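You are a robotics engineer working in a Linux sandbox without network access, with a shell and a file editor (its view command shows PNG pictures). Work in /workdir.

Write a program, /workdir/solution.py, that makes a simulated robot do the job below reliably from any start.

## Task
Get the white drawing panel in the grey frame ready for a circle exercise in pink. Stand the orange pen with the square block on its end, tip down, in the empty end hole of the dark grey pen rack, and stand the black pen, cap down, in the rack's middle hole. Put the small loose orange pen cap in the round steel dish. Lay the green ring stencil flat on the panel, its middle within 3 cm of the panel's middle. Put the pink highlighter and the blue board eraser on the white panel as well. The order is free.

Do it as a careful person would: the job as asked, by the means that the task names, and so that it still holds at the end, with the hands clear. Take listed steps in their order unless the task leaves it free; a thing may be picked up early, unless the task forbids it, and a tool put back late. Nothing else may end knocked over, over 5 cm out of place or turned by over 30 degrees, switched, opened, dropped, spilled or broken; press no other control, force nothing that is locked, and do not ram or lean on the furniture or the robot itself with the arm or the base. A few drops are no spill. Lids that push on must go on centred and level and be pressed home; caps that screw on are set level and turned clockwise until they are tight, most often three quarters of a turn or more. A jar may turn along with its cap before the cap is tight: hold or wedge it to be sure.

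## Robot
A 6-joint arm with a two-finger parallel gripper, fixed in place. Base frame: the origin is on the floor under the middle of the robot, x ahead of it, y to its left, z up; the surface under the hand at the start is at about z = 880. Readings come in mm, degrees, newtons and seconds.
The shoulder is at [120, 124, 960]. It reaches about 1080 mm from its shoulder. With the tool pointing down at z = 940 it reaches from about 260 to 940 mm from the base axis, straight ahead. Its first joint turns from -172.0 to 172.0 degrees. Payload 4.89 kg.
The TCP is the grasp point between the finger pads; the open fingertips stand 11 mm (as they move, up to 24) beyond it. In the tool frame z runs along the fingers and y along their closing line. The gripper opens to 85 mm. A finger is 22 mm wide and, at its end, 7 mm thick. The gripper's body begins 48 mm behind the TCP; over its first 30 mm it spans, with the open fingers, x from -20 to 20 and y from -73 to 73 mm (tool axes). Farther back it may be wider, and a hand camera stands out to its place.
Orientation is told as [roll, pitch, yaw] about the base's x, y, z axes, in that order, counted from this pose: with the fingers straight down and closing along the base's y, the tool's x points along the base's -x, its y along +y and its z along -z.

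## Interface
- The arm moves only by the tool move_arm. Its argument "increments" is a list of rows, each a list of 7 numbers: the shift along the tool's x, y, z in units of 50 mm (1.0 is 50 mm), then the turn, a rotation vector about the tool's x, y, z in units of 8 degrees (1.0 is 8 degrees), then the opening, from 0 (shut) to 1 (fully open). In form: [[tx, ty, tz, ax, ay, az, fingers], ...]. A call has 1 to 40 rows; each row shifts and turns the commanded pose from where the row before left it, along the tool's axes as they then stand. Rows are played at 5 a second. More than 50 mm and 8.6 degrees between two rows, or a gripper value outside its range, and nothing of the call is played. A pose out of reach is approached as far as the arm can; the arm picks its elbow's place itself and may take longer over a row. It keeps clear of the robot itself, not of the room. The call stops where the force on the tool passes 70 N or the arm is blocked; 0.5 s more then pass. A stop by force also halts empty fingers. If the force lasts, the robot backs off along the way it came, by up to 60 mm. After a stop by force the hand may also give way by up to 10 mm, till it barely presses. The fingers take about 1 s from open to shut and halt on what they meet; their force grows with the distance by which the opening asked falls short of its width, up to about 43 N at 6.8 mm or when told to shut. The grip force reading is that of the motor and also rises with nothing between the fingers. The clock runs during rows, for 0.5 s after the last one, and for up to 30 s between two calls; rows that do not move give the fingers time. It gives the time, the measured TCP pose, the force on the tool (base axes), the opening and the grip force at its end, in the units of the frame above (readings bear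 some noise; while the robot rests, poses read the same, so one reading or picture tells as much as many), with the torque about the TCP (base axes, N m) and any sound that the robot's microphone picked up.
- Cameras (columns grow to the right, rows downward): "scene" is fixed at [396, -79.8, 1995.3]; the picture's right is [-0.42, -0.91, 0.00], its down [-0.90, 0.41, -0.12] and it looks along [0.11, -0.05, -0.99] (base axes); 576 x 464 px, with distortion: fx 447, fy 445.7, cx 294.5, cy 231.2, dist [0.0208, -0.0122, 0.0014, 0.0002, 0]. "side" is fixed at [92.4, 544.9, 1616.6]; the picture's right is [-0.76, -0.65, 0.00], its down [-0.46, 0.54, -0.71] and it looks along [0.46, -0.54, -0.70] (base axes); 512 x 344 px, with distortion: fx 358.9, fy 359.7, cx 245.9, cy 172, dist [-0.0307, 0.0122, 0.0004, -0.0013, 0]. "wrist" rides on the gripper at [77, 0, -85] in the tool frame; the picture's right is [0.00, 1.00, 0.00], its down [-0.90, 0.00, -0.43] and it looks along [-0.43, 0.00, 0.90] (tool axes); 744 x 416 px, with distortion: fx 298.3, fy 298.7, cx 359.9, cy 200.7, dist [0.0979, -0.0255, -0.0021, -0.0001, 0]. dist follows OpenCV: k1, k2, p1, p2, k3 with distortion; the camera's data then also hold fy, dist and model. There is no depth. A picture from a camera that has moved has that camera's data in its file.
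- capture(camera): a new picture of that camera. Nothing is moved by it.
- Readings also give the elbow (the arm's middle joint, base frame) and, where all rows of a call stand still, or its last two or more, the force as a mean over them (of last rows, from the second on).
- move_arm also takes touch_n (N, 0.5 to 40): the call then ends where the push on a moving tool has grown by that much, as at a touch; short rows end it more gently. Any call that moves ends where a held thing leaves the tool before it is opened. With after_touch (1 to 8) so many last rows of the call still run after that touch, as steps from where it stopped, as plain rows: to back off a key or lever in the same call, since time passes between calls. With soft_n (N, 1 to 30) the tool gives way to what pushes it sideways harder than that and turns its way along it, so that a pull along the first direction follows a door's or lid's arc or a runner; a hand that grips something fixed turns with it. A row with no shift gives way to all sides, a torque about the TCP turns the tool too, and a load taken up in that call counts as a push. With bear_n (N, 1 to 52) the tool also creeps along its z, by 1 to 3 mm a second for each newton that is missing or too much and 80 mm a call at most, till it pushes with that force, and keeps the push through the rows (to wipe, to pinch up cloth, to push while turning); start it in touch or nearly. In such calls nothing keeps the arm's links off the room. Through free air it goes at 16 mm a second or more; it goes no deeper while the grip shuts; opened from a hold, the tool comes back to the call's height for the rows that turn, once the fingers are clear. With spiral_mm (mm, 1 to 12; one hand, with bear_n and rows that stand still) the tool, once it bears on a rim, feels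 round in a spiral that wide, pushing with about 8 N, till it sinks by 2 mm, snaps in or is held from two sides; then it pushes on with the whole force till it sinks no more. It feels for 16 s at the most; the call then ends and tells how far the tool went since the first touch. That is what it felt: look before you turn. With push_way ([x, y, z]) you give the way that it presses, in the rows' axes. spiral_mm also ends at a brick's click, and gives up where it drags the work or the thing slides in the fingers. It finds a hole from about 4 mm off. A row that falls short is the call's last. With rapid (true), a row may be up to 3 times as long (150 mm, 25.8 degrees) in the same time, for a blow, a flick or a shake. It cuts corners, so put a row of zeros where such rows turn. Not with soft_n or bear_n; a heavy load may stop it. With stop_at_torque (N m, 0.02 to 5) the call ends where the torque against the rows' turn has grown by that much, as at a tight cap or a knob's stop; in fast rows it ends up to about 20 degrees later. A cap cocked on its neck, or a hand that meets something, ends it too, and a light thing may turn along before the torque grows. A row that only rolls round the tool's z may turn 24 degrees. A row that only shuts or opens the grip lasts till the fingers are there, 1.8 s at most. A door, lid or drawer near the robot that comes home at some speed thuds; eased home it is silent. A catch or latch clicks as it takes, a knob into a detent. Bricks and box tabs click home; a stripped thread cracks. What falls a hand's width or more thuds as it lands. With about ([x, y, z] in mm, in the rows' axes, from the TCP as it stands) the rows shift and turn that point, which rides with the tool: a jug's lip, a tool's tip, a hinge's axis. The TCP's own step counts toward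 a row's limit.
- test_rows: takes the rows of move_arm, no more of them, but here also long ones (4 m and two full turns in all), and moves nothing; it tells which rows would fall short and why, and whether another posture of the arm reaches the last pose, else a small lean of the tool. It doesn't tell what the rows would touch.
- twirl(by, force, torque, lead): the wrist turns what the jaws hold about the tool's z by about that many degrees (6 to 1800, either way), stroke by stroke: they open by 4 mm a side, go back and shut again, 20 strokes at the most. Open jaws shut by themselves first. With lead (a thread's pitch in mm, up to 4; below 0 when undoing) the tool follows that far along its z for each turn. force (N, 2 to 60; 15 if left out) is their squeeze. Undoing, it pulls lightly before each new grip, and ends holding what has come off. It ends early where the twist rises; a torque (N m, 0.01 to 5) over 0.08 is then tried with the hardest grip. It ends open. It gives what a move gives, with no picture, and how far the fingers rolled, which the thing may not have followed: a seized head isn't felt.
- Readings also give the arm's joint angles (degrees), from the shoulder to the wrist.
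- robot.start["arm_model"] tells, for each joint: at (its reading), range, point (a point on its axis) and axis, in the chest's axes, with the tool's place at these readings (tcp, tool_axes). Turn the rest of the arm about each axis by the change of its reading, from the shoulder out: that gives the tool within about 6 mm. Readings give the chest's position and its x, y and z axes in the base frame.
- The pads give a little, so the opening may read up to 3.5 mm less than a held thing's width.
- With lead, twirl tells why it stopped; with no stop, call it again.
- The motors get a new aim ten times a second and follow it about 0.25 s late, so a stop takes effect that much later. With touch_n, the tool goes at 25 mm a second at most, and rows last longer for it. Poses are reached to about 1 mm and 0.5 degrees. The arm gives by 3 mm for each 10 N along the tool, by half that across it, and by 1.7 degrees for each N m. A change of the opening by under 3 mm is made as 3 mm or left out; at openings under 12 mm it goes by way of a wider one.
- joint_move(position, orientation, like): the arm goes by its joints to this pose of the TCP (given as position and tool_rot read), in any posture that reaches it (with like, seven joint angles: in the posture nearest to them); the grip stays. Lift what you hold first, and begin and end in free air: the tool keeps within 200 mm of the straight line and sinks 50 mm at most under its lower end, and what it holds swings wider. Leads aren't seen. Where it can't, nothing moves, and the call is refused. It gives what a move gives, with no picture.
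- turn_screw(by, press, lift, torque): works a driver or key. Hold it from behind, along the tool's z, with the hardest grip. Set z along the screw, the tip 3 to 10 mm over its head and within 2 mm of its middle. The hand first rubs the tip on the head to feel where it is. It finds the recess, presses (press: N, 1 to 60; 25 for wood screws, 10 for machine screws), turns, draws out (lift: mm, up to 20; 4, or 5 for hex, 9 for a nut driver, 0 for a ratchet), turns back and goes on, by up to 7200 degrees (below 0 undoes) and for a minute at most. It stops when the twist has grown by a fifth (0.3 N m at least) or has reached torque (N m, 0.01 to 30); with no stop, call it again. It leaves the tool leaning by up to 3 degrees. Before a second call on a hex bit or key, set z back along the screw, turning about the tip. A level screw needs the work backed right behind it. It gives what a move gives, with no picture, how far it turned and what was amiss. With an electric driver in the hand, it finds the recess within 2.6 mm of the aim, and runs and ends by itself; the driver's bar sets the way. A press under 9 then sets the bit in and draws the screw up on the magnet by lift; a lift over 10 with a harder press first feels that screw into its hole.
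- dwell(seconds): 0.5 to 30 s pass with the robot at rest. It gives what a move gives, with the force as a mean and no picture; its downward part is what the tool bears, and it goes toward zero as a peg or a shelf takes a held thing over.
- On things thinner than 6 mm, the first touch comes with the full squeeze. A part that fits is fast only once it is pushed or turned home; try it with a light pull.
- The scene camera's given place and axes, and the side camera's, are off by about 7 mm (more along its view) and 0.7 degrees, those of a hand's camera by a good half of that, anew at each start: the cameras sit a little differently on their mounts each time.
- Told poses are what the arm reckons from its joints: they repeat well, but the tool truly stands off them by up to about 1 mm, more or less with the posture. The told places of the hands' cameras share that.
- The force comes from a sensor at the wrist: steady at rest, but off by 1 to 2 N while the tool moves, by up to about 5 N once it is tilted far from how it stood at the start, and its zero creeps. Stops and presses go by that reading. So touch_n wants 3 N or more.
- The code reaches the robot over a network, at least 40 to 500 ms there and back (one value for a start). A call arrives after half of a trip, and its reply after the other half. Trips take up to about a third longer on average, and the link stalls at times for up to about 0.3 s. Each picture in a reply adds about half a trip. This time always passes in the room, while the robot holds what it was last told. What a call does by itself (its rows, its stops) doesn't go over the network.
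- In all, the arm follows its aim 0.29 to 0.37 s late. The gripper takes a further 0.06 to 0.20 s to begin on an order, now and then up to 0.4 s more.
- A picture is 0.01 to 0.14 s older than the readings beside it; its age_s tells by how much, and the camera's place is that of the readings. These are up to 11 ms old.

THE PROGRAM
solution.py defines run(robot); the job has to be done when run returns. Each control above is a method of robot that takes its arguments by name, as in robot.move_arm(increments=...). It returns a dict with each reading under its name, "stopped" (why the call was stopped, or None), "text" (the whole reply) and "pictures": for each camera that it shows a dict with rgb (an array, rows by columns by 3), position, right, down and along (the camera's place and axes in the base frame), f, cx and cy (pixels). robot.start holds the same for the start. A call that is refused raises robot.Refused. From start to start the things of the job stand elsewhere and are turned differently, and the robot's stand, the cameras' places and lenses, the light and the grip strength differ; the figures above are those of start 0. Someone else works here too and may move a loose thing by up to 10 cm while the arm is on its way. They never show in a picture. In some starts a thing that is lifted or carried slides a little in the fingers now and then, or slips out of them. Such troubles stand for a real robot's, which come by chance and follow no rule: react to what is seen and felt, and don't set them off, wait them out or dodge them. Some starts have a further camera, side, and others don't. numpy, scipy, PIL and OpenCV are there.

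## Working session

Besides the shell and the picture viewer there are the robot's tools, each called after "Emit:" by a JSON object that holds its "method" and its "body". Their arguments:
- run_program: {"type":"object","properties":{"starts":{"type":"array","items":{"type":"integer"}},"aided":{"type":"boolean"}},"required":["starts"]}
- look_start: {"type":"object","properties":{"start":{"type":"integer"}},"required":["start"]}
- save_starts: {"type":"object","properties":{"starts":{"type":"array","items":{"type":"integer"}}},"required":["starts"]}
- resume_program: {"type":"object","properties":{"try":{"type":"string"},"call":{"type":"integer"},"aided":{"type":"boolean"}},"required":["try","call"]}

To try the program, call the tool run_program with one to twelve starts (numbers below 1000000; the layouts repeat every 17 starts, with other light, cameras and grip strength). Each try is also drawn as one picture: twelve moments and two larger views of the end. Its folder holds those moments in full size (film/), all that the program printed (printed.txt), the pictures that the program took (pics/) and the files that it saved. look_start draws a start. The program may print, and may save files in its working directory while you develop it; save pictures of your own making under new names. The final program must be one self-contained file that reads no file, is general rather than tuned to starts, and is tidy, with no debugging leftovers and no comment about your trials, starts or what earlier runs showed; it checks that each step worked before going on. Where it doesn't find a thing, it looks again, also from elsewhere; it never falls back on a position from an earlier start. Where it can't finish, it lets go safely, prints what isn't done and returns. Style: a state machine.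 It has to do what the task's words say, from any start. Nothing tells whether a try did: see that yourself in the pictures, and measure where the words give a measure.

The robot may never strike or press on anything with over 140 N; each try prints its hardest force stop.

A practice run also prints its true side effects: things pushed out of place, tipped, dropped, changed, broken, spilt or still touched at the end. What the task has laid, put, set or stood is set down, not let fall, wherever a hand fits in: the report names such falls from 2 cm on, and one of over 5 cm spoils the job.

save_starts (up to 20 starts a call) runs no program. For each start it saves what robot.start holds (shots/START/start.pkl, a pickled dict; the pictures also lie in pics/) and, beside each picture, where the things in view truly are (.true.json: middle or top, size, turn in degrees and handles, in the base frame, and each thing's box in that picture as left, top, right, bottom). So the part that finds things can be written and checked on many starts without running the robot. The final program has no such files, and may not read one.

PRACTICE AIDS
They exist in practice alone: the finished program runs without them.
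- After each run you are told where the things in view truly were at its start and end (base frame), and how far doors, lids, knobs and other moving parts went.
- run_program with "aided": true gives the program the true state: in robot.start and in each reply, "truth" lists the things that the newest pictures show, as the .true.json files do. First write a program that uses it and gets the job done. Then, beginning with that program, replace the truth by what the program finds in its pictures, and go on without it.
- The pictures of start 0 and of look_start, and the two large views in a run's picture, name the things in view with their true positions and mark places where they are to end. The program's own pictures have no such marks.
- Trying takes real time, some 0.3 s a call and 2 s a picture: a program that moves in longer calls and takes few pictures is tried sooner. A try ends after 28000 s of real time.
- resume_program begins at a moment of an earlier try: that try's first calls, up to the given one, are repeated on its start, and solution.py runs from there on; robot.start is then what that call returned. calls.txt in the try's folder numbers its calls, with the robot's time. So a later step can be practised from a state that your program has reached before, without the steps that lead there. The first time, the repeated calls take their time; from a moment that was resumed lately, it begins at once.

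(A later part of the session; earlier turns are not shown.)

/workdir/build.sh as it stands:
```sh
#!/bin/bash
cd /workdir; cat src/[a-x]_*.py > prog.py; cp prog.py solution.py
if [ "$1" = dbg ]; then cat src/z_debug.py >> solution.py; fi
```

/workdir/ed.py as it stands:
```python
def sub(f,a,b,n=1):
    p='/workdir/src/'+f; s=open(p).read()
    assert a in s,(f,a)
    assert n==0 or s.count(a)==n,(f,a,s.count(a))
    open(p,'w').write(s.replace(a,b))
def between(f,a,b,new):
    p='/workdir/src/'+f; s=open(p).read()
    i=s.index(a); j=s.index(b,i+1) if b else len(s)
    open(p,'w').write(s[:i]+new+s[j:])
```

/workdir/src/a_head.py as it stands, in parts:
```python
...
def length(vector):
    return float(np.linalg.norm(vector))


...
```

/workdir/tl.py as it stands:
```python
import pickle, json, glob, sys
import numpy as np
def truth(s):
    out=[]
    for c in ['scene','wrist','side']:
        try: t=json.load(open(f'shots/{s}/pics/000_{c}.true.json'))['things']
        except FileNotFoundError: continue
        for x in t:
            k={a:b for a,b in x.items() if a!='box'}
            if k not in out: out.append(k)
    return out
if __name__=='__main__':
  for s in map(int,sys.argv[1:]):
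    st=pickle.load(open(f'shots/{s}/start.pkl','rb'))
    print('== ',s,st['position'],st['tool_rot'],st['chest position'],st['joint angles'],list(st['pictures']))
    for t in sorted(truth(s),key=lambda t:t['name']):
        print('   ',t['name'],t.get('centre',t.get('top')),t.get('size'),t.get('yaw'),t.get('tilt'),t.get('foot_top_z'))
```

```bash
cd /workdir; export OMP_NUM_THREADS=1 OPENBLAS_NUM_THREADS=1; python3 - <<'E'
from ed import *
f='e_arm.py'
between(f,"        ahead = 1.2 * np.linalg","        queue, reached","""        turning = 2.0 * np.array([abs(self.swing), length(self.lean)])

        def costs_from(node):
            change = np.abs(nodes - nodes[node])
            flat = np.hypot(change[:, 0], change[:, 1])
            return flat * np.maximum(rate, rate[node]) + change[:, 2] + change[:, 3:] @ turning

        ahead = 1.3 * (np.linalg.norm(nodes[:, :3] - nodes[1, :3], axis=1) + (1 - nodes[:, 3:]) @ turning)
""")
between(f,"            change = nodes - nodes[node]","                heapq.heappush","""            change, costs = nodes - nodes[node], cost + 40 + costs_from(node)
            in_line = (np.hypot(change[:, 0], change[:, 1]) < 1) | (np.abs(change[:, 2]) < 1)
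            for other in np.flatnonzero(in_line & (change[:, 4] >= 0) & ~reached):
""")
E
./build.sh dbg; (python3 t_plan.py 0 1 2 3 4 5 6 7 8 > o1.txt & python3 t_plan.py 9 10 11 12 13 14 15 16 > o2.txt; wait); cat o1.txt o2.txt | awk '/rows/{print $1,$2,$3,$4,$(NF-8),$(NF-7),$(NF-6),$NF}' | grep -E "black|orange|ring" | grep -oE "^[a-z]+|[0-9]+/[0-9]+/[0-9]+|t=.*" | paste -sd' ' | fold -w 200;  cat o1.txt o2.txt | grep -oE "^   [a-z]+|h [0-9]+/[0-9]+" | paste - - | sort | uniq -c; grep -E "no |None|Trace" o1.txt o2.txt
```

```text
black 11/13/36 t=5.0 orange 13/15/12 t=0.6 orange 7/12/30 t=2.6 ring 23/6/26 t=0.9 black 11/14/32 t=5.0 orange 13/6/12 t=0.3 orange 6/13/30 t=2.8 ring 24/6/31 t=1.5 black 11/13/31 t=5.5 orange 13/13/1
2 t=0.6 orange 6/13/29 t=2.9 ring 23/6/33 t=1.7 black 14/13/37 t=3.6 orange 13/7/12 t=0.4 orange 7/12/31 t=2.5 ring 23/6/27 t=2.1 black 12/13/34 t=4.8 orange 13/14/12 t=0.7 orange 7/12/30 t=2.5 ring 2
3/6/31 t=1.2 black 12/13/34 t=5.2 orange 13/14/12 t=0.9 orange 7/12/30 t=2.7 ring 26/6/33 t=1.9 black 13/15/28 t=5.0 orange 13/6/15 t=0.5 orange 6/12/27 t=3.1 ring 24/6/31 t=2.1 black 10/14/39 t=3.7 o
range 13/9/14 t=0.2 orange 7/13/28 t=1.0 ring 20/12/29 t=1.3 black 13/13/34 t=3.7 orange 13/14/12 t=0.5 orange 7/12/30 t=2.3 ring 17/6/30 t=1.0 black 12/14/31 t=4.7 orange 13/7/12 t=0.4 orange 6/12/27
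 t=3.4 ring 20/6/29 t=1.4 black 11/13/37 t=3.7 orange 13/7/12 t=0.3 orange 7/13/31 t=2.2 ring 16/6/29 t=0.7 black 12/13/34 t=4.9 orange 13/7/12 t=0.4 orange 7/12/30 t=2.3 ring 25/6/31 t=1.4 black 12/1
4/32 t=5.6 orange 13/6/12 t=0.4 orange 6/12/30 t=2.8 ring 21/6/25 t=1.0 black 12/14/31 t=4.4 orange 13/9/15 t=0.4 orange 7/12/30 t=2.5 ring 13/12/28 t=0.8 black 9/13/31 t=5.0 orange 13/13/13 t=0.6 ora
nge 6/12/25 t=2.4 ring 24/6/27 t=1.8 black 14/14/37 t=4.2 orange 13/10/12 t=0.5 orange 8/13/31 t=2.8 ring 26/6/29 t=1.7 black 13/13/37 t=4.1 orange 13/7/12 t=0.3 orange 7/12/31 t=1.7 ring 23/6/27 t=2.
0
      4    black	h 104/110
      2    black	h 31/110
      5    black	h 32/110
      4    black	h 36/110
      1    black	h 44/110
      1    black	h 91/110
     10    cap	h 36/51
      7    cap	h 51/51
      2    eraser	h 34/36
     15    eraser	h 36/36
     17    highlighter	h 36/36
     17    orange	h 31/31
      1    orange	h 58/110
     16    orange	h 98/110
     17    ring	h 17/17
```

```bash
cd /workdir && ls && wc -l src/* && cat build.sh && cat src/a_head.py src/b_models.py
```

```text
build.sh
ed.py
exlib.py
mont.py
o1.txt
o2.txt
pics
prog.py
runs
shots
solution.py
src
start0
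t_k.py
t_p.py
t_plan.py
t_scene.py
tl.py
v
vis.py
  101 src/a_head.py
  107 src/b_models.py
  299 src/c_vision.py
  183 src/d_cell.py
  236 src/e_arm.py
  201 src/f_plan.py
  309 src/g_job.py
   59 src/z_debug.py
 1495 total
#!/bin/bash
cd /workdir; cat src/[a-x]_*.py > prog.py; cp prog.py solution.py
if [ "$1" = dbg ]; then cat src/z_debug.py >> solution.py; fi
"""Gets the drawing panel ready for a circle exercise.

The scene camera gives a first idea of where things are.  The wrist camera is
then calibrated on the bench, and each thing is found from close by, by fitting
the outline of its model to the picture.  A state machine (class Job) takes the
things in turn: find, grasp, carry low, set down by touch, check.

Lengths are in mm, angles in degrees, places in the robot's base frame.
"""

import heapq
import itertools
from collections import Counter
from dataclasses import dataclass
from enum import Enum, auto
from functools import cached_property

import cv2
import numpy as np
from scipy.ndimage import map_coordinates
from scipy.optimize import least_squares, minimize
from scipy.spatial.transform import Rotation


class Setback(Exception):
    """A step did not work out."""


# --------------------------------------------------------------------------
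# Geometry
# --------------------------------------------------------------------------

X, Y, Z = np.eye(3)
TOOL_DOWN = np.diag([-1.0, 1.0, -1.0])


def turn(axis, degrees):
    return cv2.Rodrigues(np.radians(degrees) * np.asarray(axis, float))[0]


def turn_vector(axes):
    return np.degrees(Rotation.from_matrix(axes).as_rotvec())


def wrap(degrees):
    return (degrees + 180.0) % 360.0 - 180.0


def bearing(vector):
    return float(np.degrees(np.arctan2(vector[1], vector[0])))


def length(vector):
    return float(np.linalg.norm(vector))


def ramp(value, zero, one):
    return np.clip((value - zero) / (one - zero), 0.0, 1.0)


@dataclass
class Pose:
    """A place and three axes (the columns of a matrix)."""

    at: np.ndarray
    axes: np.ndarray

    def __call__(self, points):
        return np.asarray(points, float) @ self.axes.T + self.at

    def __matmul__(self, other):
        return Pose(self(other.at), self.axes @ other.axes)

    def inverse(self):
        return Pose(-self.at @ self.axes, self.axes.T)

    def shifted(self, by):
        return Pose(self.at + by, self.axes)

    def at_height(self, z):
        return self.shifted((z - self.at[2]) * Z)

    @property
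    def yaw(self):
        return bearing(self.axes[:, 0])


def box(x, y, z):
    return np.array(list(itertools.product(x, y, z)), float)


def disc(radius, z, x=0.0):
    angle = np.linspace(0, 2 * np.pi, 32, endpoint=False)
    return np.column_stack([x + radius * np.cos(angle), radius * np.sin(angle), np.full(32, z)])


def rod(start, end, radius):
    """A cylinder along x."""
    return np.vstack([disc(radius, x)[::2, [2, 0, 1]] for x in (start, end)])


# --------------------------------------------------------------------------
# What the things look like
# --------------------------------------------------------------------------

BENCH_HEIGHT = 880.0
PANEL_HALF, PANEL_TOP = np.array([84.0, 134.0]), 5.0
FRAME_HALF, FRAME_TOP = np.array([106.0, 156.0]), 10.0
RACK_HALF, RACK_TOP = np.array([106.0, 31.0]), 68.0
HOLE_PITCH, HOLE_RADIUS, HOLE_DEPTH = 42.0, 8.5, 62.0
PEN_RADIUS, PEN_TOP = 5.6, 152.0
DISH_RADIUS, DISH_TOP, DISH_FLOOR_RADIUS, DISH_FLOOR = 73.0, 42.0, 62.0, 14.0
RING_OUTER, RING_INNER = 36.0, 25.0


@dataclass
class Part:
    """A convex piece of one look, and how much it counts; below 0 it is an opening in another."""

    look: str
    points: np.ndarray
    weight: float = 1.0


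@dataclass
class Model:
    """A thing in one way of resting.  Its x runs along its length, a pen's from tip to rear.

    half: its half size.  rests: where along x it touches down, and how high its
    origin's line then is.  period: the turn after which it looks the same (0 if round).
    """

    parts: list
    half: tuple
    rests: tuple
    period: float
    detail: float = 3.0
    least_fit: float = 0.5


def ring_model():
    parts = [Part("green", disc(RING_OUTER, 0.5)), Part("green", disc(RING_INNER, 0.5), -1.0)]
    return Model(parts, (RING_OUTER, RING_OUTER, 1.0), ((0.0, 1.0),), 0.0)


def dish_model():
    parts = [Part("edge", disc(DISH_RADIUS, DISH_TOP)), Part("edge", disc(DISH_FLOOR_RADIUS, DISH_FLOOR), -1.0)]
    return Model(parts, (DISH_RADIUS, DISH_RADIUS, DISH_TOP), ((0.0, 0.0),), 0.0, detail=5.0)


def panel_model():
    x, y = PANEL_HALF
    parts = [Part("white", box((-x, x), (-y, y), (FRAME_TOP - 2.0,)))]
    return Model(parts, (*FRAME_HALF, FRAME_TOP), ((0.0, 0.0),), 180.0, detail=9.0)


def rack_model():
    x, y = RACK_HALF
    parts = [Part("dark", box((-x, x), (-y, y), (0.0, RACK_TOP)))]
    return Model(parts, (x, y, RACK_TOP), ((0.0, 0.0),), 180.0, detail=5.0)


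MODELS = {
    "panel": [panel_model()],
    "rack": [rack_model()],
    "dish": [dish_model()],
    "ring": [ring_model()],
    "eraser": [
        Model([Part("blue", box((-49.5, 49.5), (-20.5, 20.5), (-7.0, 13.0)))],
              (51.0, 22.0, 14.0), ((-40.0, 14.0), (40.0, 14.0)), 180.0, least_fit=0.4)
    ],
    "highlighter": [
        Model([Part("pink", rod(-58, 58, 8.5))], (67.0, 8.5, 8.5), ((-50.0, 8.5), (50.0, 8.5)), 180.0)
    ],
    "cap": [
        Model([Part("vermilion", rod(-13.5, 13.5, PEN_RADIUS)[:, [1, 2, 0]])],
              (PEN_RADIUS, PEN_RADIUS, 13.5), ((0.0, 13.5),), 0.0),
        Model([Part("vermilion", rod(-13.5, 13.5, PEN_RADIUS))],
              (13.5, PEN_RADIUS, PEN_RADIUS), ((0.0, PEN_RADIUS),), 180.0),
    ],
    "black pen": [
        Model([Part("slim", rod(-72.5, 41.5, PEN_RADIUS)), Part("beige", rod(49, 67.5, PEN_RADIUS), 2.5)],
              (72.5, PEN_RADIUS, PEN_RADIUS), ((-65.0, PEN_RADIUS), (65.0, PEN_RADIUS)), 360.0)
    ],
    "orange pen": [
        Model([Part("orange", rod(-49.5, 39.5, PEN_RADIUS)),
               Part("orange", box((43.5, 68.5), (-12.5, 12.5), (-12.5, 12.5)))],
              (68.5, 12.5, 12.5), ((-49.5, PEN_RADIUS), (43.5, 12.5)), 360.0)
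    ],
}
HOLE = Model([Part("black", disc(HOLE_RADIUS, 0.0))], (HOLE_RADIUS, HOLE_RADIUS, 0.0), (), 0.0)


@dataclass
class Sighting:
    model: Model
    pose: Pose
    fit: float = 0.0


def hull(model):
    """Points on the outside of a thing."""
    x, y, z = model.half
    if not model.period:
        return np.vstack([disc(x, -z)[::2], disc(x, z)[::2]])
    return box(np.linspace(-x, x, 11), (-y, y), (-z, z))
```

```bash
cd /workdir && cat src/c_vision.py src/d_cell.py
```

```text
# --------------------------------------------------------------------------
# Pictures
# --------------------------------------------------------------------------

# Hue, hue tolerance and half of the usual saturation, in the plane log(R/G), log(B/G).
COLOURS = {
    "green": (-163.0, 16.0, 0.22),
    "blue": (122.0, 16.0, 0.22),
    "pink": (21.0, 11.0, 0.17),
    "orange": (-60.0, 11.0, 0.36),
    "vermilion": (-24.0, 9.0, 0.28),
    "beige": (-65.0, 22.0, 0.10),
}


def finger_reach(opening):
    """How far the fingertips stand beyond the TCP."""
    return float(np.interp(opening, [0, 20, 30, 44, 60, 72, 85], [24.4, 24.4, 23.7, 22.0, 19.1, 15.8, 11.1]))


def fingertips(opening):
    """The outer corners of the fingertips, in the tool's frame."""
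    return box((-11, 11), (-opening / 2 - 7, opening / 2 + 7), (finger_reach(opening),))


class View:
    """One picture with its camera."""

    def __init__(self, picture):
        self.rgb = np.asarray(picture["rgb"], np.float32)
        axes = np.column_stack([picture["right"], picture["down"], picture["along"]])
        self.told = Pose(np.array(picture["position"], float), Rotation.from_matrix(axes).as_matrix())
        self.camera = self.told
        self.focal = np.array([picture["f"], picture.get("fy", picture["f"])], float)
        self.middle = np.array([picture["cx"], picture["cy"]], float)
        self.dist = np.array(picture.get("dist", np.zeros(5)), float)
        self.open = np.ones(self.rgb.shape[:2], np.float32)
        self.maps = {}

    def project(self, points):
        seen = self.camera.inverse()(points)
        depth = np.maximum(seen[..., 2], 1.0)
        x, y = (np.clip(seen[..., i] / depth, -1.6, 1.6) for i in (0, 1))
        k1, k2, p1, p2, k3 = self.dist
        r2 = np.minimum(x * x + y * y, 2.4)
        radial = 1 + r2 * (k1 + r2 * (k2 + r2 * k3))
        bent = [x * radial + 2 * p1 * x * y + p2 * (r2 + 2 * x * x),
                y * radial + 2 * p2 * x * y + p1 * (r2 + 2 * y * y)]
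        return np.stack(bent, axis=-1) * self.focal + self.middle

    def pixel_size(self, point):
        return max(float(self.camera.inverse()(point)[2]), 30.0) / self.focal[0]

    def hide_fingers(self, tool, opening):
        """Marks the part of a wrist picture that the gripper fills."""
        tip, inner = finger_reach(opening) + 2, opening / 2 - 1
        for side in (-1, 1):
            pad = box((-13, 13), side * np.array([inner, inner + 14]), (tip - 36, tip))
            links = np.vstack([box((-16, 16), side * np.array([inner - 2, inner + 26]), (tip - 32,)),
                               box((-20, 20), side * np.array([8, 78]), (-50,))])
            for points in (pad, links):
                outline = cv2.convexHull(self.project(tool(points)).astype(np.int32))
                cv2.fillConvexPoly(self.open, outline, 0.0)

    def sample(self, image, pixels):
        return map_coordinates(image, [pixels[..., 1], pixels[..., 0]], order=1, mode="constant")

    def top_view(self, image, places):
        pixels = self.project(places).astype(np.float32)
        return cv2.remap(image, pixels[..., 0], pixels[..., 1], cv2.INTER_LINEAR)

    @cached_property
    def plain(self):
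        """The pixels that are neither dark nor burnt out; most of them are grey."""
        brightest = self.rgb.max(axis=2)
        return (brightest > 70) & (brightest < 245) | (brightest == np.median(brightest).round())

    @cached_property
    def chroma(self):
        logs = np.log(cv2.GaussianBlur(self.rgb, (0, 0), 0.6) + 12.0)
        chroma = logs[..., [0, 2]] - logs[..., [1]]
        return chroma - np.median(chroma[self.plain], axis=0)

    @cached_property
    def light(self):
        logs = np.log(cv2.GaussianBlur(self.rgb.mean(axis=2), (0, 0), 0.6) + 12.0)
        return logs - np.median(logs[self.plain])

    def looks(self, look):
        """A map that is higher, by about 1, where the picture has this look."""
        if look not in self.maps:
            self.maps[look] = self._look_map(look).astype(np.float32)
        return self.maps[look]

    def _look_map(self, look):
        red, blue = self.chroma[..., 0], self.chroma[..., 1]
        strength = np.hypot(red, blue)
        grey = ramp(strength, 0.35, 0.2)
        if look in COLOURS:
            hue, tolerance, half = COLOURS[look]
            off = np.abs(wrap(np.degrees(np.arctan2(blue, red)) - hue))
            found = ramp(strength, 0.6 * half, 1.4 * half) * ramp(off, 1.6 * tolerance, tolerance)
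            return found * ramp(strength, 0.6, 0.4) if look == "beige" else found
        if look == "white":
            tint = cv2.GaussianBlur(0.5 * red + 0.85 * blue, (0, 0), 1.0)
            return np.clip(tint / 0.045, -1.2, 1.4) * grey
        if look == "slim":
            height = max(self.camera.at[2] - BENCH_HEIGHT, 100.0)
            size = 2 * int(14.0 * self.focal[0] / height) + 3
            kernel = cv2.getStructuringElement(cv2.MORPH_ELLIPSE, (size, size))
            return ramp(cv2.morphologyEx(self.light, cv2.MORPH_BLACKHAT, kernel), 0.12, 0.6) * grey
        if look == "dark":
            return ramp(self.light, -0.25, -0.65)
        if look == "black":
            return -self.light / 0.5
        return np.clip(-self.light / 0.25, -1.0, 2.0)


def outline_fit(view, model, pose, reach):
    """How well the picture changes across the model's outline: 1 is a full step all round.

    Gives the mean over the whole outline, and the share of the outline that is in view.
    """
    steps = np.array([0.35, 0.7, 1.0]) * max(reach / view.pixel_size(pose.at), 1.5)
    gain = total = seen = 0.0
    for part in model.parts:
        corners = cv2.convexHull(view.project(pose(part.points)).astype(np.float32))[:, 0].astype(float)
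        sides = np.roll(corners, -1, axis=0) - corners
        spans = np.linalg.norm(sides, axis=1) + 1e-9
        ends = np.cumsum(spans)
        along = (np.arange(120) + 0.5) / 120 * ends[-1]
        side = np.searchsorted(ends, along)
        way = sides[side] / spans[side, None]
        points = corners[side] + way * (along - ends[side] + spans[side])[:, None]
        outward = steps[:, None, None] * way[:, ::-1] * (1.0, -1.0)
        image = view.looks(part.look)
        step = (view.sample(image, points - outward) - view.sample(image, points + outward)).mean(axis=0)
        step = np.abs(step) if part.look == "edge" else np.sign(part.weight) * step
        visible = view.sample(view.open, points - outward[-1]) * view.sample(view.open, points + outward[-1])
        weight = abs(part.weight) * ends[-1]
        gain += weight * np.mean(1.25 * np.tanh(step / 0.9) * visible)
        seen += weight * np.mean(visible)
        total += weight
    return gain / total, seen / total


def fit_outline(view, model, place, scales, stiffness=0.0):
    """Fits place(change) to the picture; scales are the changes that move it by about 1 mm."""
    scales = np.array(scales, float)

    def misfit(change, reach):
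        return stiffness * np.sum(change ** 2) - outline_fit(view, model, place(change * scales), reach)[0]

    change = np.zeros(len(scales))
    for reach in (2.0 * model.detail, model.detail):
        simplex = np.vstack([change, change + 0.8 * reach * np.eye(len(scales))])
        options = {"initial_simplex": simplex, "xatol": 0.05, "fatol": 1e-3, "maxfev": 80 * len(scales)}
        change = minimize(misfit, change, args=(reach,), method="Nelder-Mead", options=options).x
    pose = place(change * scales)
    fit, seen = outline_fit(view, model, pose, model.detail)
    return Sighting(model, pose, fit / max(seen, 0.7))


def fit_held(view, model, tool, held):
    """A pen's pose in the fingers, between which it may have slid and turned."""
    pinch = held.inverse()((0.0, 0.0, 15.0))[0] * X

    def place(change):
        hinge = Pose(pinch + change[:3], turn(Y, change[3]))
        return tool @ held @ hinge @ Pose(-pinch, np.eye(3))

    def near(slide, pivot):
        found = fit_outline(view, model, lambda change: place(change + (slide, 0, 0, pivot)),
                            (1.0, 0.5, 0.5, 0.5), stiffness=4e-4)
        return found.fit - 0.003 * (abs(slide) + abs(pivot)), found.pose

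    fit, pose = near(0, 0)
    if fit < 0.6:
        fit, pose = max((near(*start) for start in itertools.product((-16, 0, 16), (-12, 0, 12))),
                        key=lambda found: found[0])
    if fit < 0.35:
        raise Setback("the pen is not seen in the fingers")
    return tool.inverse() @ pose


def fit_hole(view, hole):
    """The middle of a hole's mouth, from a place near by."""
    found = fit_outline(view, HOLE, lambda change: Pose(hole + (*change, 0.0), np.eye(3)), (1.0, 1.0))
    if found.fit < HOLE.least_fit:
        raise Setback("the hole is not where it was")
    return found.pose.at


def fit_standing(view, model, hole):
    """The pose of a pen that stands in this hole, or None."""
    mouth = HOLE_DEPTH - model.half[0]
    parts = [Part(part.look, np.maximum(part.points, (mouth + 12, -99, -99)), part.weight) for part in model.parts]

    def place(change):
        axes = turn((*change[:2], 0.0), 1.0) @ turn(Z, bearing(hole - view.camera.at)) @ turn(Y, -90)
        return Pose(hole + (*change[2:], 0.0), axes) @ Pose(-mouth * X, np.eye(3))

    visible = Model(parts, model.half, (), 0.0, detail=4.0)
    found = fit_outline(view, visible, place, (1.0, 1.0, 0.5, 0.5), stiffness=2e-4)
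    return found.pose if found.fit > 0.4 else None


def template(model, look, yaw, step):
    """The model's parts of one look from above: positive on them, negative around them."""
    margin = 2.5 * model.detail
    half = int((length(model.half[:2]) + margin) / step) + 2
    filled = np.zeros((2 * half + 1, 2 * half + 1), np.uint8)
    for part in model.parts:
        if part.look == look:
            corners = ((part.points @ turn(Z, yaw).T)[:, :2] / step + half) * 16
            cv2.fillConvexPoly(filled, cv2.convexHull(corners.astype(np.int32)), int(part.weight > 0), shift=4)
    around = (cv2.distanceTransform(1 - filled, cv2.DIST_L2, 3) * step <= margin) & (filled == 0)
    return (filled / filled.sum() - around / around.sum()).astype(np.float32)


def likely_places(view, model, middle, radius, height, allowed, count):
    """The places (x, y, yaw) where the model, seen from above, matches best."""
    step = max(model.detail * 0.7, radius / 300.0)
    offsets = np.arange(-radius - model.half[0], radius + model.half[0], step)
    xs, ys = np.meshgrid(middle[0] + offsets, middle[1] + offsets)
    places = np.stack([xs, ys, np.full_like(xs, height)], axis=-1)
    looks = sorted({part.look for part in model.parts})
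    tops = {look: view.top_view(view.looks(look) * view.open, places) for look in looks}
    if any(np.ptp(top) < 0.3 for top in tops.values()):
        return []
    turn_step = np.clip(1.2 * np.degrees(model.detail * 2 / max(model.half[:2])), 4.0, 30.0)
    yaws = np.arange(0.0, model.period, turn_step) if model.period else [0.0]
    best, best_yaw = np.full(xs.shape, -np.inf), np.zeros(xs.shape)
    for yaw in yaws:
        match = np.mean([cv2.filter2D(tops[look], -1, template(model, look, yaw, step),
                                      borderType=cv2.BORDER_CONSTANT) for look in looks], axis=0)
        best_yaw[match > best] = yaw
        best = np.maximum(best, match)
    best[(view.top_view(view.open, places) < 0.5) | ~allowed(places)] = -np.inf
    found = []
    while len(found) < count and best.max() > 0.15:
        peak = np.unravel_index(best.argmax(), best.shape)
        found.append((xs[peak], ys[peak], best_yaw[peak]))
        best[np.hypot(xs - xs[peak], ys - ys[peak]) < max(0.6 * max(model.half[:2]), 20.0)] = -np.inf
    return found


def calibrate_mount(views, middle):
    """Finds how the wrist camera truly sits, from marks on the bench seen in several views.

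    Gives the correction in the camera's own axes and the height of the bench, or None.
    """
    offsets = np.arange(-260.0, 260.0)
    xs, ys = np.meshgrid(middle[0] + offsets, middle[1] + offsets)
    places = np.stack([xs, ys, np.full_like(xs, middle[2])], axis=-1)
    patch, roam = 11, 15
    tops = [cv2.GaussianBlur(view.top_view(view.light, places), (0, 0), 1.0) for view in views]
    room = np.ones((2 * (patch + roam) + 1,) * 2, np.uint8)
    clear = [cv2.erode((view.top_view(view.open, places) > 0.99).astype(np.uint8), room, borderValue=0)
             for view in views]
    pairs = []
    for first, second in itertools.combinations(range(len(views)), 2):
        marks = cv2.goodFeaturesToTrack(tops[first], 80, 0.02, 18, mask=clear[first] & clear[second],
                                        blockSize=9)
        for u, v in [] if marks is None else marks[:, 0].astype(int):
            window = patch + roam
            match = cv2.matchTemplate(tops[second][v - window:v + window + 1, u - window:u + window + 1],
                                      tops[first][v - patch:v + patch + 1, u - patch:u + patch + 1],
                                      cv2.TM_CCOEFF_NORMED)
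            _, peak, _, (i, j) = cv2.minMaxLoc(match)
            if peak > 0.85 and 0 < i < 2 * roam and 0 < j < 2 * roam:
                fine = [(a - c) / (2 * (a - 2 * b + c) - 1e-9)
                        for a, b, c in (match[j, i - 1:i + 2], match[j - 1:j + 2, i])]
                moved = places[v, u] + (i - roam + fine[0], j - roam + fine[1], 0.0)
                pairs.append([(views[k].told, views[k].camera.inverse()(point))
                              for k, point in ((first, places[v, u]), (second, moved))])
    if len(pairs) < 40:
        return None
    origins = np.array([[told.at for told, _ in pair] for pair in pairs])
    axes = np.array([[told.axes for told, _ in pair] for pair in pairs])
    rays = np.array([[ray for _, ray in pair] for pair in pairs])

    def gaps(values):
        starts = origins + axes @ values[:3]
        ways = np.einsum("pkij,pkj->pki", axes @ turn(values[3:6], 1.0), rays)
        hits = starts + ways * ((middle[2] + values[6] - starts[..., 2]) / ways[..., 2])[..., None]
        return (hits[:, 0] - hits[:, 1])[:, :2]

    def residuals(values):
        return np.concatenate([gaps(values).ravel(), values / [4, 4, 6, 0.4, 0.4, 0.4, 6]])

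    values = np.zeros(7)
    for tolerance in (4.0, 1.5, 0.7):
        values = least_squares(residuals, values, loss="cauchy", f_scale=tolerance).x
    if np.sum(np.linalg.norm(gaps(values), axis=1) < 1.5) < 30:
        return None
    return Pose(values[:3], turn(values[3:6], 1.0)), middle[2] + values[6]


# --------------------------------------------------------------------------
# The bench and what is on it
# --------------------------------------------------------------------------

# The bench and what is bolted to it, from the middle of the drawing frame (x away from
# the bench's front edge).  Fixtures: x, y, yaw, half length, half width, bottom, top.
WORK_AREA = np.array([(-450.0, 330.0), (-795.0, 445.0)])
FIXTURES = [
    (-79, 222, 45, 62, 24, 0, 285),      # wire stands
    (21, 272, 45, 62, 24, 0, 305),
    (-160, 425, 0, 26, 26, 0, 1200),     # posts
    (-160, -775, 0, 26, 26, 0, 1200),
    (-151, 401, 0, 50, 50, 290, 520),    # guard switch
    (400, 425, 0, 560, 16, 0, 1200),     # side walls
    (400, -775, 0, 560, 16, 0, 1200),
    (400, 270, 0, 150, 45, 0, 260),      # ramp
    (115, -700, 0, 52, 72, 0, 45),       # tray
    (25, -675, 0, 25, 110, 0, 28),       # wand
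]


def obstacle(middle, yaw, half, bottom, top, corner=0.0, wall=0.0):
    """An upright prism with round corners; with a wall it is hollow."""
    return [*middle[:2], np.cos(np.radians(yaw)), np.sin(np.radians(yaw)), *half[:2], bottom, top, corner, wall]


def distances(points, obstacles, widen=0.0):
    """From each point to the nearest obstacle, these being widened sideways."""
    x, y, cos, sin, half_x, half_y, bottom, top, corner, wall = np.array(obstacles, float).T
    dx, dy, z = points[..., 0, None] - x, points[..., 1, None] - y, points[..., 2, None]
    u = np.abs(dx * cos + dy * sin) - half_x + corner
    v = np.abs(dy * cos - dx * sin) - half_y + corner
    flat = np.hypot(np.maximum(u, 0), np.maximum(v, 0)) + np.minimum(np.maximum(u, v), 0) - corner
    flat = np.where(wall > 0, np.abs(flat + wall / 2) - wall / 2, flat) - widen
    steep = np.maximum(bottom - z, z - top)
    apart = np.hypot(np.maximum(flat, 0), np.maximum(steep, 0)) + np.minimum(np.maximum(flat, steep), 0)
    return apart.min(axis=-1)


class Bench:
    """Where things were last seen."""

    def __init__(self):
        self.height = BENCH_HEIGHT
        self.seen = {}

    def pose(self, name):
        return self.seen[name].pose

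    def note(self, name, sighting):
        """Keeps the panel's x pointing away from the robot, and the rack's as it was."""
        pose = sighting.pose
        if name == "panel":
            ahead = pose.at * (1, 1, 0)
        elif name == "rack" and name in self.seen:
            ahead = self.pose(name).axes[:, 0]
        else:
            ahead = pose.axes[:, 0]
        if pose.axes[:, 0] @ ahead < 0:
            sighting.pose = Pose(pose.at, turn(Z, 180) @ pose.axes)
        self.seen[name] = sighting

    def covers(self, points, margin=0.0):
        if "panel" not in self.seen:
            return np.ones(np.shape(points)[:-1], bool)
        local = self.pose("panel").inverse()(points)[..., :2]
        return np.all((local > WORK_AREA[:, 0] + margin) & (local < WORK_AREA[:, 1] - margin), axis=-1)

    def surface(self, point):
        """The height of what a small thing would rest on here."""
        if "dish" in self.seen and length((point - self.pose("dish").at)[:2]) < DISH_FLOOR_RADIUS:
            return self.height + DISH_FLOOR
        if "panel" in self.seen:
            local = np.abs(self.pose("panel").inverse()(point)[:2])
            if np.all(local < PANEL_HALF):
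                return self.height + PANEL_TOP
            if np.all(local < FRAME_HALF):
                return self.height + FRAME_TOP
        return self.height

    def resting(self, model, x, y, yaw):
        """The pose of a thing that rests at this place."""
        pose = Pose(np.array([x, y, self.height]), turn(Z, yaw))
        if model.rests[0][1] == 0:
            return pose
        heights = [self.surface(pose(along * X)) + above for along, above in model.rests]
        if len(heights) == 1:
            return pose.at_height(heights[0])
        (first, _), (second, _) = model.rests
        slope = (heights[1] - heights[0]) / (second - first)
        tilted = Pose(pose.at, pose.axes @ turn(Y, -np.degrees(np.arcsin(slope))))
        return tilted.at_height(heights[0] - slope * first)

    def hole(self, index):
        """The mouth of a hole of the rack; 0 is the middle one, 2 the end one that is empty at first."""
        return self.pose("rack")((index * HOLE_PITCH, 0.0, RACK_TOP))

    def obstacles(self, without=()):
        floor = self.height
        found = [obstacle((30, 0), 0, (150, 150), 0, floor + 130, 150)]
        for name, sighting in self.seen.items():
            pose, half = sighting.pose, sighting.model.half
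            if name in without:
                continue
            if name == "panel":
                found.append(obstacle(pose.at, pose.yaw, FRAME_HALF, floor - 50, floor + FRAME_TOP,
                                      wall=FRAME_HALF[0] - PANEL_HALF[0]))
                found += [obstacle(pose((x, y, 0)), pose.yaw + yaw, size, floor + bottom - 50, floor + top)
                          for x, y, yaw, *size, bottom, top in FIXTURES]
            elif name == "rack":
                found.append(obstacle(pose.at, pose.yaw, RACK_HALF, floor - 50, floor + RACK_TOP))
                radius = PEN_RADIUS + 3
                found += [obstacle(self.hole(index), 0, (radius, radius), floor, floor + PEN_TOP, radius)
                          for index in (-2, -1, 1)]
            elif name == "dish":
                found.append(obstacle(pose.at, 0, (DISH_RADIUS + 3,) * 2, floor - 50, floor + DISH_TOP,
                                      DISH_RADIUS + 3, DISH_RADIUS + 3 - DISH_FLOOR_RADIUS))
            else:
                flat = Pose(pose.at, turn(Z, pose.yaw))
                size = np.abs(flat.inverse()(pose(box(*[(-h, h) for h in half])))).max(axis=0)
                corner = 0.0 if sighting.model.period else min(size[:2])
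                found.append(obstacle(pose.at, pose.yaw, size, floor - 50, pose.at[2] + size[2], corner))
        return found

    def refit(self, view, model, x, y, yaw):
        """Fits a resting thing to a picture, from a place near by."""
        def place(change):
            shift = turn(Z, yaw) @ (change[0], change[1], 0.0)
            return self.resting(model, x + shift[0], y + shift[1], yaw + sum(change[2:]))

        scales = [1.0, 1.0] + [np.degrees(1.5 / max(model.half[:2]))] * bool(model.period)
        return fit_outline(view, model, place, scales)

    def search(self, view, name, middle, radius):
        """All that looks like the thing within this radius, the best first."""
        found = []
        for rank, model in enumerate(MODELS[name]):
            height = self.height + (model.rests[0][1] or 0.6 * model.half[2])
            for place in likely_places(view, model, middle, radius, height, self.covers, 3):
                sighting = self.refit(view, model, *place)
                sighting.fit -= 0.04 * rank
                if sighting.fit > model.least_fit:
                    found.append(sighting)
        return sorted(found, key=lambda sighting: -sighting.fit)

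    def notice(self, view, name, middle, radius):
        """Notes the thing if a close view shows it clearly."""
        found = self.search(view, name, middle, radius)
        if not found or found[0].fit < found[0].model.least_fit + 0.1:
            return False
        self.note(name, found[0])
        return True

    def refresh(self, view, besides):
        """Notes where the other loose things in a close view now are."""
        for name, sighting in list(self.seen.items()):
            pose, model = sighting.pose, sighting.model
            if name in (besides, "panel") or pose.axes[2, 0] > 0.9 or view.pixel_size(pose.at) > 1.5:
                continue
            fit, in_view = outline_fit(view, model, pose, model.detail)
            if in_view > 0.95 and fit < model.least_fit:
                self.notice(view, name, pose.at, 130.0)

    def orient_rack(self, view):
        """Turns the rack's x toward the end hole that is empty, and so black in its middle."""
        light = [view.sample(view.light, view.project(self.hole(index) + disc(3.0, 0.0))).mean()
                 for index in (-2, 2)]
        if light[0] < light[1]:
            self.seen["rack"].pose = self.pose("rack") @ Pose(np.zeros(3), turn(Z, 180))

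    def in_place(self, name):
        pose, on_panel = self.pose(name), self.pose("panel").inverse()
        if name.endswith("pen"):
            return pose.axes[2, 0] > 0.9
        if name == "cap":
            return "dish" in self.seen and length((pose.at - self.pose("dish").at)[:2]) < DISH_FLOOR_RADIUS - 4
        if name == "ring":
            return length(on_panel(pose.at)[:2]) < 21.0
        edges = on_panel(pose(hull(self.seen[name].model)))[:, :2]
        return (np.all(np.abs(edges) < PANEL_HALF + 1) and np.all(np.abs(edges.mean(axis=0)) < PANEL_HALF - 16)
                and np.linalg.norm(edges, axis=1).min() > RING_OUTER + 14)
```

```bash
cd /workdir && cat src/e_arm.py
```

```text
# --------------------------------------------------------------------------
# The arm's shape, and ways that keep it clear
# --------------------------------------------------------------------------

SHOULDER = np.array([60.0, 0.0, 960.0])
SIDE_OFFSET, UPPER_ARM, FOREARM, WRIST_LINK, TOOL_LENGTH = 134.0, 425.0, 392.0, 100.0, 242.0
JOINT_RANGES = np.array([(-166, 166), (-90, 108), (14, 158), (-60, 265), (20, 160), (-170, 170)])
LINK_RADIUS = 62.0
FULL_OPENING = 85.0


def posture(at, axes):
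    """The joint angles for a series of tool poses, and points along the arm's outer links."""
    def dot(first, second):
        return np.sum(first * second, axis=-1)

    pointing = axes[:, :, 2]
    wrist = at - TOOL_LENGTH * pointing - SHOULDER
    aside = np.arcsin(SIDE_OFFSET / np.maximum(np.hypot(wrist[:, 0], wrist[:, 1]), SIDE_OFFSET))
    swing = np.arctan2(wrist[:, 1], wrist[:, 0]) - aside
    ahead = np.column_stack([np.cos(swing), np.sin(swing), 0 * swing])
    side = np.cross(Z, ahead)
    link = np.cross(pointing, side)
    link /= np.linalg.norm(link, axis=1, keepdims=True) + 1e-9
    end = wrist - WRIST_LINK * link - SIDE_OFFSET * side
    bend = np.arccos(np.clip((dot(end, end) - UPPER_ARM ** 2 - FOREARM ** 2) / (2 * UPPER_ARM * FOREARM), -1, 1))
    lean = np.arctan2(dot(end, ahead), end[:, 2]) - np.arctan2(FOREARM * np.sin(bend),
                                                               UPPER_ARM + FOREARM * np.cos(bend))
    nod = lean + bend + np.arctan2(link[:, 2], dot(link, ahead))
    spin = np.arctan2(dot(link, axes[:, :, 1]), -dot(link, axes[:, :, 0]))
    joints = np.degrees(np.column_stack([swing, lean, bend, nod, np.arccos(dot(pointing, side)), spin]))
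    elbow = UPPER_ARM * (np.sin(lean)[:, None] * ahead + np.cos(lean)[:, None] * Z)
    points = [wrist, wrist - 40 * pointing, wrist - WRIST_LINK * link, wrist - 1.3 * WRIST_LINK * link,
              end + 65 * side, end - 35 * side] + [end + share * (elbow - end) for share in np.arange(0, 1.1, 0.2)]
    return joints, np.stack(points, axis=1) + SHOULDER


def hand_shape(opening):
    """Balls (x, y, z, radius) that fill the gripper and its camera, in the tool's frame."""
    tip, inner = finger_reach(opening), opening / 2
    pad = [(x, inner + 3.5, tip - back, 4.0) for x in (-7, 0, 7) for back in (4, 12, 21, 30)]
    links = [(x, y, z, 12.0) for x in (-8, 8) for y, z in
             [(inner + 11, tip - 42), *np.linspace((inner + 18, tip - 56), (60, -80), 4), (35, -80)]]
    finger = np.array(pad + links)
    body = [(0, 0, -88, 40), (0, 0, -125, 46), (0, 0, -165, 46), (0, 0, -205, 48),
            (82, 0, -96, 32), (50, 0, -110, 28)]
    return np.vstack([finger, finger * (1, -1, 1, 1), body])


@dataclass
class Room:
    """What a hand of some shape has to keep clear of, and by how much sideways and in height."""

    obstacles: list
    floor: float
    shape: np.ndarray
    sideways: float
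    above: float

    def slack(self, at, axes):
        """By how much each of a series of tool poses is clear; far below 0 if it is out of reach."""
        joints, links = posture(at, axes)
        balls = np.concatenate([np.einsum("nij,kj->nki", axes, self.shape[:, :3]) + at[:, None], links], axis=1)
        radii = np.concatenate([self.shape[:, 3], np.full(links.shape[1], LINK_RADIUS)])
        apart = distances(balls, self.obstacles, self.sideways - self.above) - self.above
        slack = (np.minimum(apart, balls[..., 2] - self.floor + 2.0) - radii).min(axis=1)
        return np.where(np.all((joints > JOINT_RANGES[:, 0]) & (joints < JOINT_RANGES[:, 1]), axis=1), slack, -1e3)

    def fits(self, *poses):
        return all(self.slack(pose.at[None], pose.axes[None])[0] > 0 for pose in poses)


class Move:
    """The tool's way from one pose to another.

    A station on it has five numbers: the place of the foot (a point that rides
    with the tool), and the shares of the turn about the vertical and of the lean.
    """

    def __init__(self, start, goal, foot=(0.0, 0.0, 0.0)):
        self.foot = np.array(foot, float)
        self.ends = np.array([(*start(foot), 0, 0), (*goal(foot), 1, 1)])
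        self.yaw, goal_yaw = self.unwound_yaw(start), self.unwound_yaw(goal)
        self.swing = goal_yaw - self.yaw
        self.stance = turn(Z, -self.yaw) @ start.axes
        self.lean = turn_vector(turn(Z, -goal_yaw) @ goal.axes @ self.stance.T)

    @staticmethod
    def unwound_yaw(pose):
        """The tool's yaw, counted so that going from one to another keeps the last joint in range."""
        joints = posture(pose.at[None], pose.axes[None])[0][0]
        rough = joints[0] - joints[-1]
        return rough + wrap(bearing(pose.axes[:, 1]) - 90 - rough)

    def poses(self, stations):
        """The tool's places and axes at these stations."""
        swings = Rotation.from_rotvec(np.radians(np.outer(self.yaw + stations[:, 3] * self.swing, Z)))
        leans = Rotation.from_rotvec(np.radians(np.outer(stations[:, 4], self.lean)))
        axes = (swings * leans).as_matrix() @ self.stance
        return stations[:, :3] - axes @ self.foot, axes

    def way(self, stations=None, step=44.0, turn_step=7.2):
        """The poses through the stations, or straight to the goal; each stretch starts and ends gently."""
        stations = self.ends if stations is None else stations
        series = [np.array(stations[:1], float)]
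        for first, second in zip(stations, stations[1:]):
            change = np.subtract(second, first)
            angle = abs(change[3] * self.swing) + abs(change[4]) * length(self.lean)
            steps = max((length(change[:3]) + np.radians(angle) * length(self.foot)) / step, angle / turn_step)
            shares = np.cumsum([0.4] + [1.0] * int(np.ceil(steps - 0.8)) + [0.4])
            series.append(first + np.outer(shares / shares[-1], change))
        return self.poses(np.vstack(series))

    def is_clear(self, room, first, second, least):
        for step in (80.0, 14.0):
            at, axes = self.way([first, second], step, 0.35 * step)
            if room.slack(at, axes).min() <= least or np.abs(np.diff(posture(at, axes)[0], axis=0)).max() > 180:
                return False
        return True

    def waypoints(self, heights):
        """Stations spread around the straight line, at these heights, with and without the lean."""
        first, last = self.ends[:, :2]
        span = length(last - first) + 1e-6
        along = turn(Z, bearing(last - first))[:2, :2]
        places = [(*first, 0.0), (*last, 1.0)]
        for ahead, aside in itertools.product(np.arange(-150, span + 200, 90), np.arange(-360, 361, 90)):
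            places.append((*(first + along @ (ahead, aside)), np.clip(ahead / span, 0, 1)))
        leans = (0, 1) if length(self.lean) > 15 else (1,)
        return [(x, y, z, share, lean) for x, y, share in places for z in heights for lean in leans]

    def search(self, room, heights, height_cost):
        """The stations of a short clear way (A*), or None.  It may be as tight as it is at the start."""
        least = np.clip(room.slack(*self.poses(self.ends[:1]))[0] - 1.0, -40.0, 0.0)
        if not height_cost and self.is_clear(room, *self.ends, least):
            return self.ends
        nodes = np.array(self.waypoints({*heights, *self.ends[:, 2]}))
        free = np.concatenate([room.slack(*self.poses(part)) > 0 for part in np.array_split(nodes, 20)])
        nodes = np.vstack([self.ends, nodes[free]])
        rate = 1 + height_cost * (np.maximum(nodes[:, 2] - min(heights), 0) + 0.5 * length(self.lean) * nodes[:, 4])
        turning = 2.0 * np.array([abs(self.swing), length(self.lean)])

        def costs_from(node):
            change = np.abs(nodes - nodes[node])
            flat = np.hypot(change[:, 0], change[:, 1])
            return flat * np.maximum(rate, rate[node]) + change[:, 2] + change[:, 3:] @ turning

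        ahead = 1.3 * (np.linalg.norm(nodes[:, :3] - nodes[1, :3], axis=1) + (1 - nodes[:, 3:]) @ turning)
        queue, reached, checks = [(0.0, 0.0, (0,))], np.zeros(len(nodes), bool), 0
        while queue and checks < 900:
            _, cost, path = heapq.heappop(queue)
            node = path[-1]
            if reached[node]:
                continue
            checks += 1
            if node and not self.is_clear(room, nodes[path[-2]], nodes[node], 0.0 if path[-2] else least):
                continue
            if node == 1:
                return nodes[list(path)]
            reached[node] = True
            change, costs = nodes - nodes[node], cost + 40 + costs_from(node)
            in_line = (np.hypot(change[:, 0], change[:, 1]) < 1) | (np.abs(change[:, 2]) < 1)
            for other in np.flatnonzero(in_line & (change[:, 4] >= 0) & ~reached):
                heapq.heappush(queue, (costs[other] + ahead[other], costs[other], (*path, other)))
        return None


# --------------------------------------------------------------------------
# The robot
# --------------------------------------------------------------------------


class Arm:
    """Moves the robot along poses and takes its pictures."""

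    def __init__(self, robot):
        self.robot = robot
        self.reading = robot.start
        self.aim, self.asked = self.tool, FULL_OPENING
        self.mount_error = Pose(np.zeros(3), np.eye(3))

    @property
    def tool(self):
        axes = Rotation.from_euler("xyz", self.reading["tool_rot"], degrees=True).as_matrix() @ TOOL_DOWN
        return Pose(np.array(self.reading["position"], float), axes)

    @property
    def opening(self):
        return float(self.reading["opening"])

    def play(self, steps, **options):
        """Tells whether the steps ended at a touch; any other stop is a setback."""
        rows = [[*map(float, step), self.asked / FULL_OPENING] for step in steps]
        self.reading = self.robot.move_arm(increments=rows, **options)
        stopped = self.reading["stopped"]
        if stopped or np.any(steps):
            self.aim = self.tool
        if stopped and not (options and "as was asked" in stopped):
            raise Setback(stopped)
        return bool(stopped)

    def follow(self, at, axes, **options):
        for first in range(1, len(at), 36):
            steps, here = [], self.aim
            for there in map(Pose, at[first:first + 36], axes[first:first + 36]):
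                change = here.inverse() @ there
                shift, spin = change.at / 50.0, turn_vector(change.axes) / 8.0
                parts = int(max(length(shift), length(spin))) + 1
                steps += [np.concatenate([shift, spin]) / parts] * parts
                here = there
            if self.play((steps + [np.zeros(6)] * 2)[:40], **options):
                return True
        if length(self.tool.at - at[-1]) > 8.0 and not options:
            raise Setback("the arm fell short of a pose")
        return False

    def go(self, goal):
        self.follow(*Move(self.tool, goal).way())

    def lower(self, by):
        """Lowers the tool slowly, and tells whether it touched something."""
        return self.follow(*Move(self.tool, self.tool.shifted(-by * Z)).way(step=3.5), touch_n=4.0)

    def set_opening(self, opening):
        self.asked = opening
        self.play([np.zeros(6)] * 3)

    def look(self, camera="wrist"):
        self.reading = {**self.reading, **self.robot.capture(camera=camera)}
        view = View(self.reading["pictures"][camera])
        if camera == "wrist":
            view.camera = view.told @ self.mount_error
            view.hide_fingers(self.tool, self.opening)
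        return view
```

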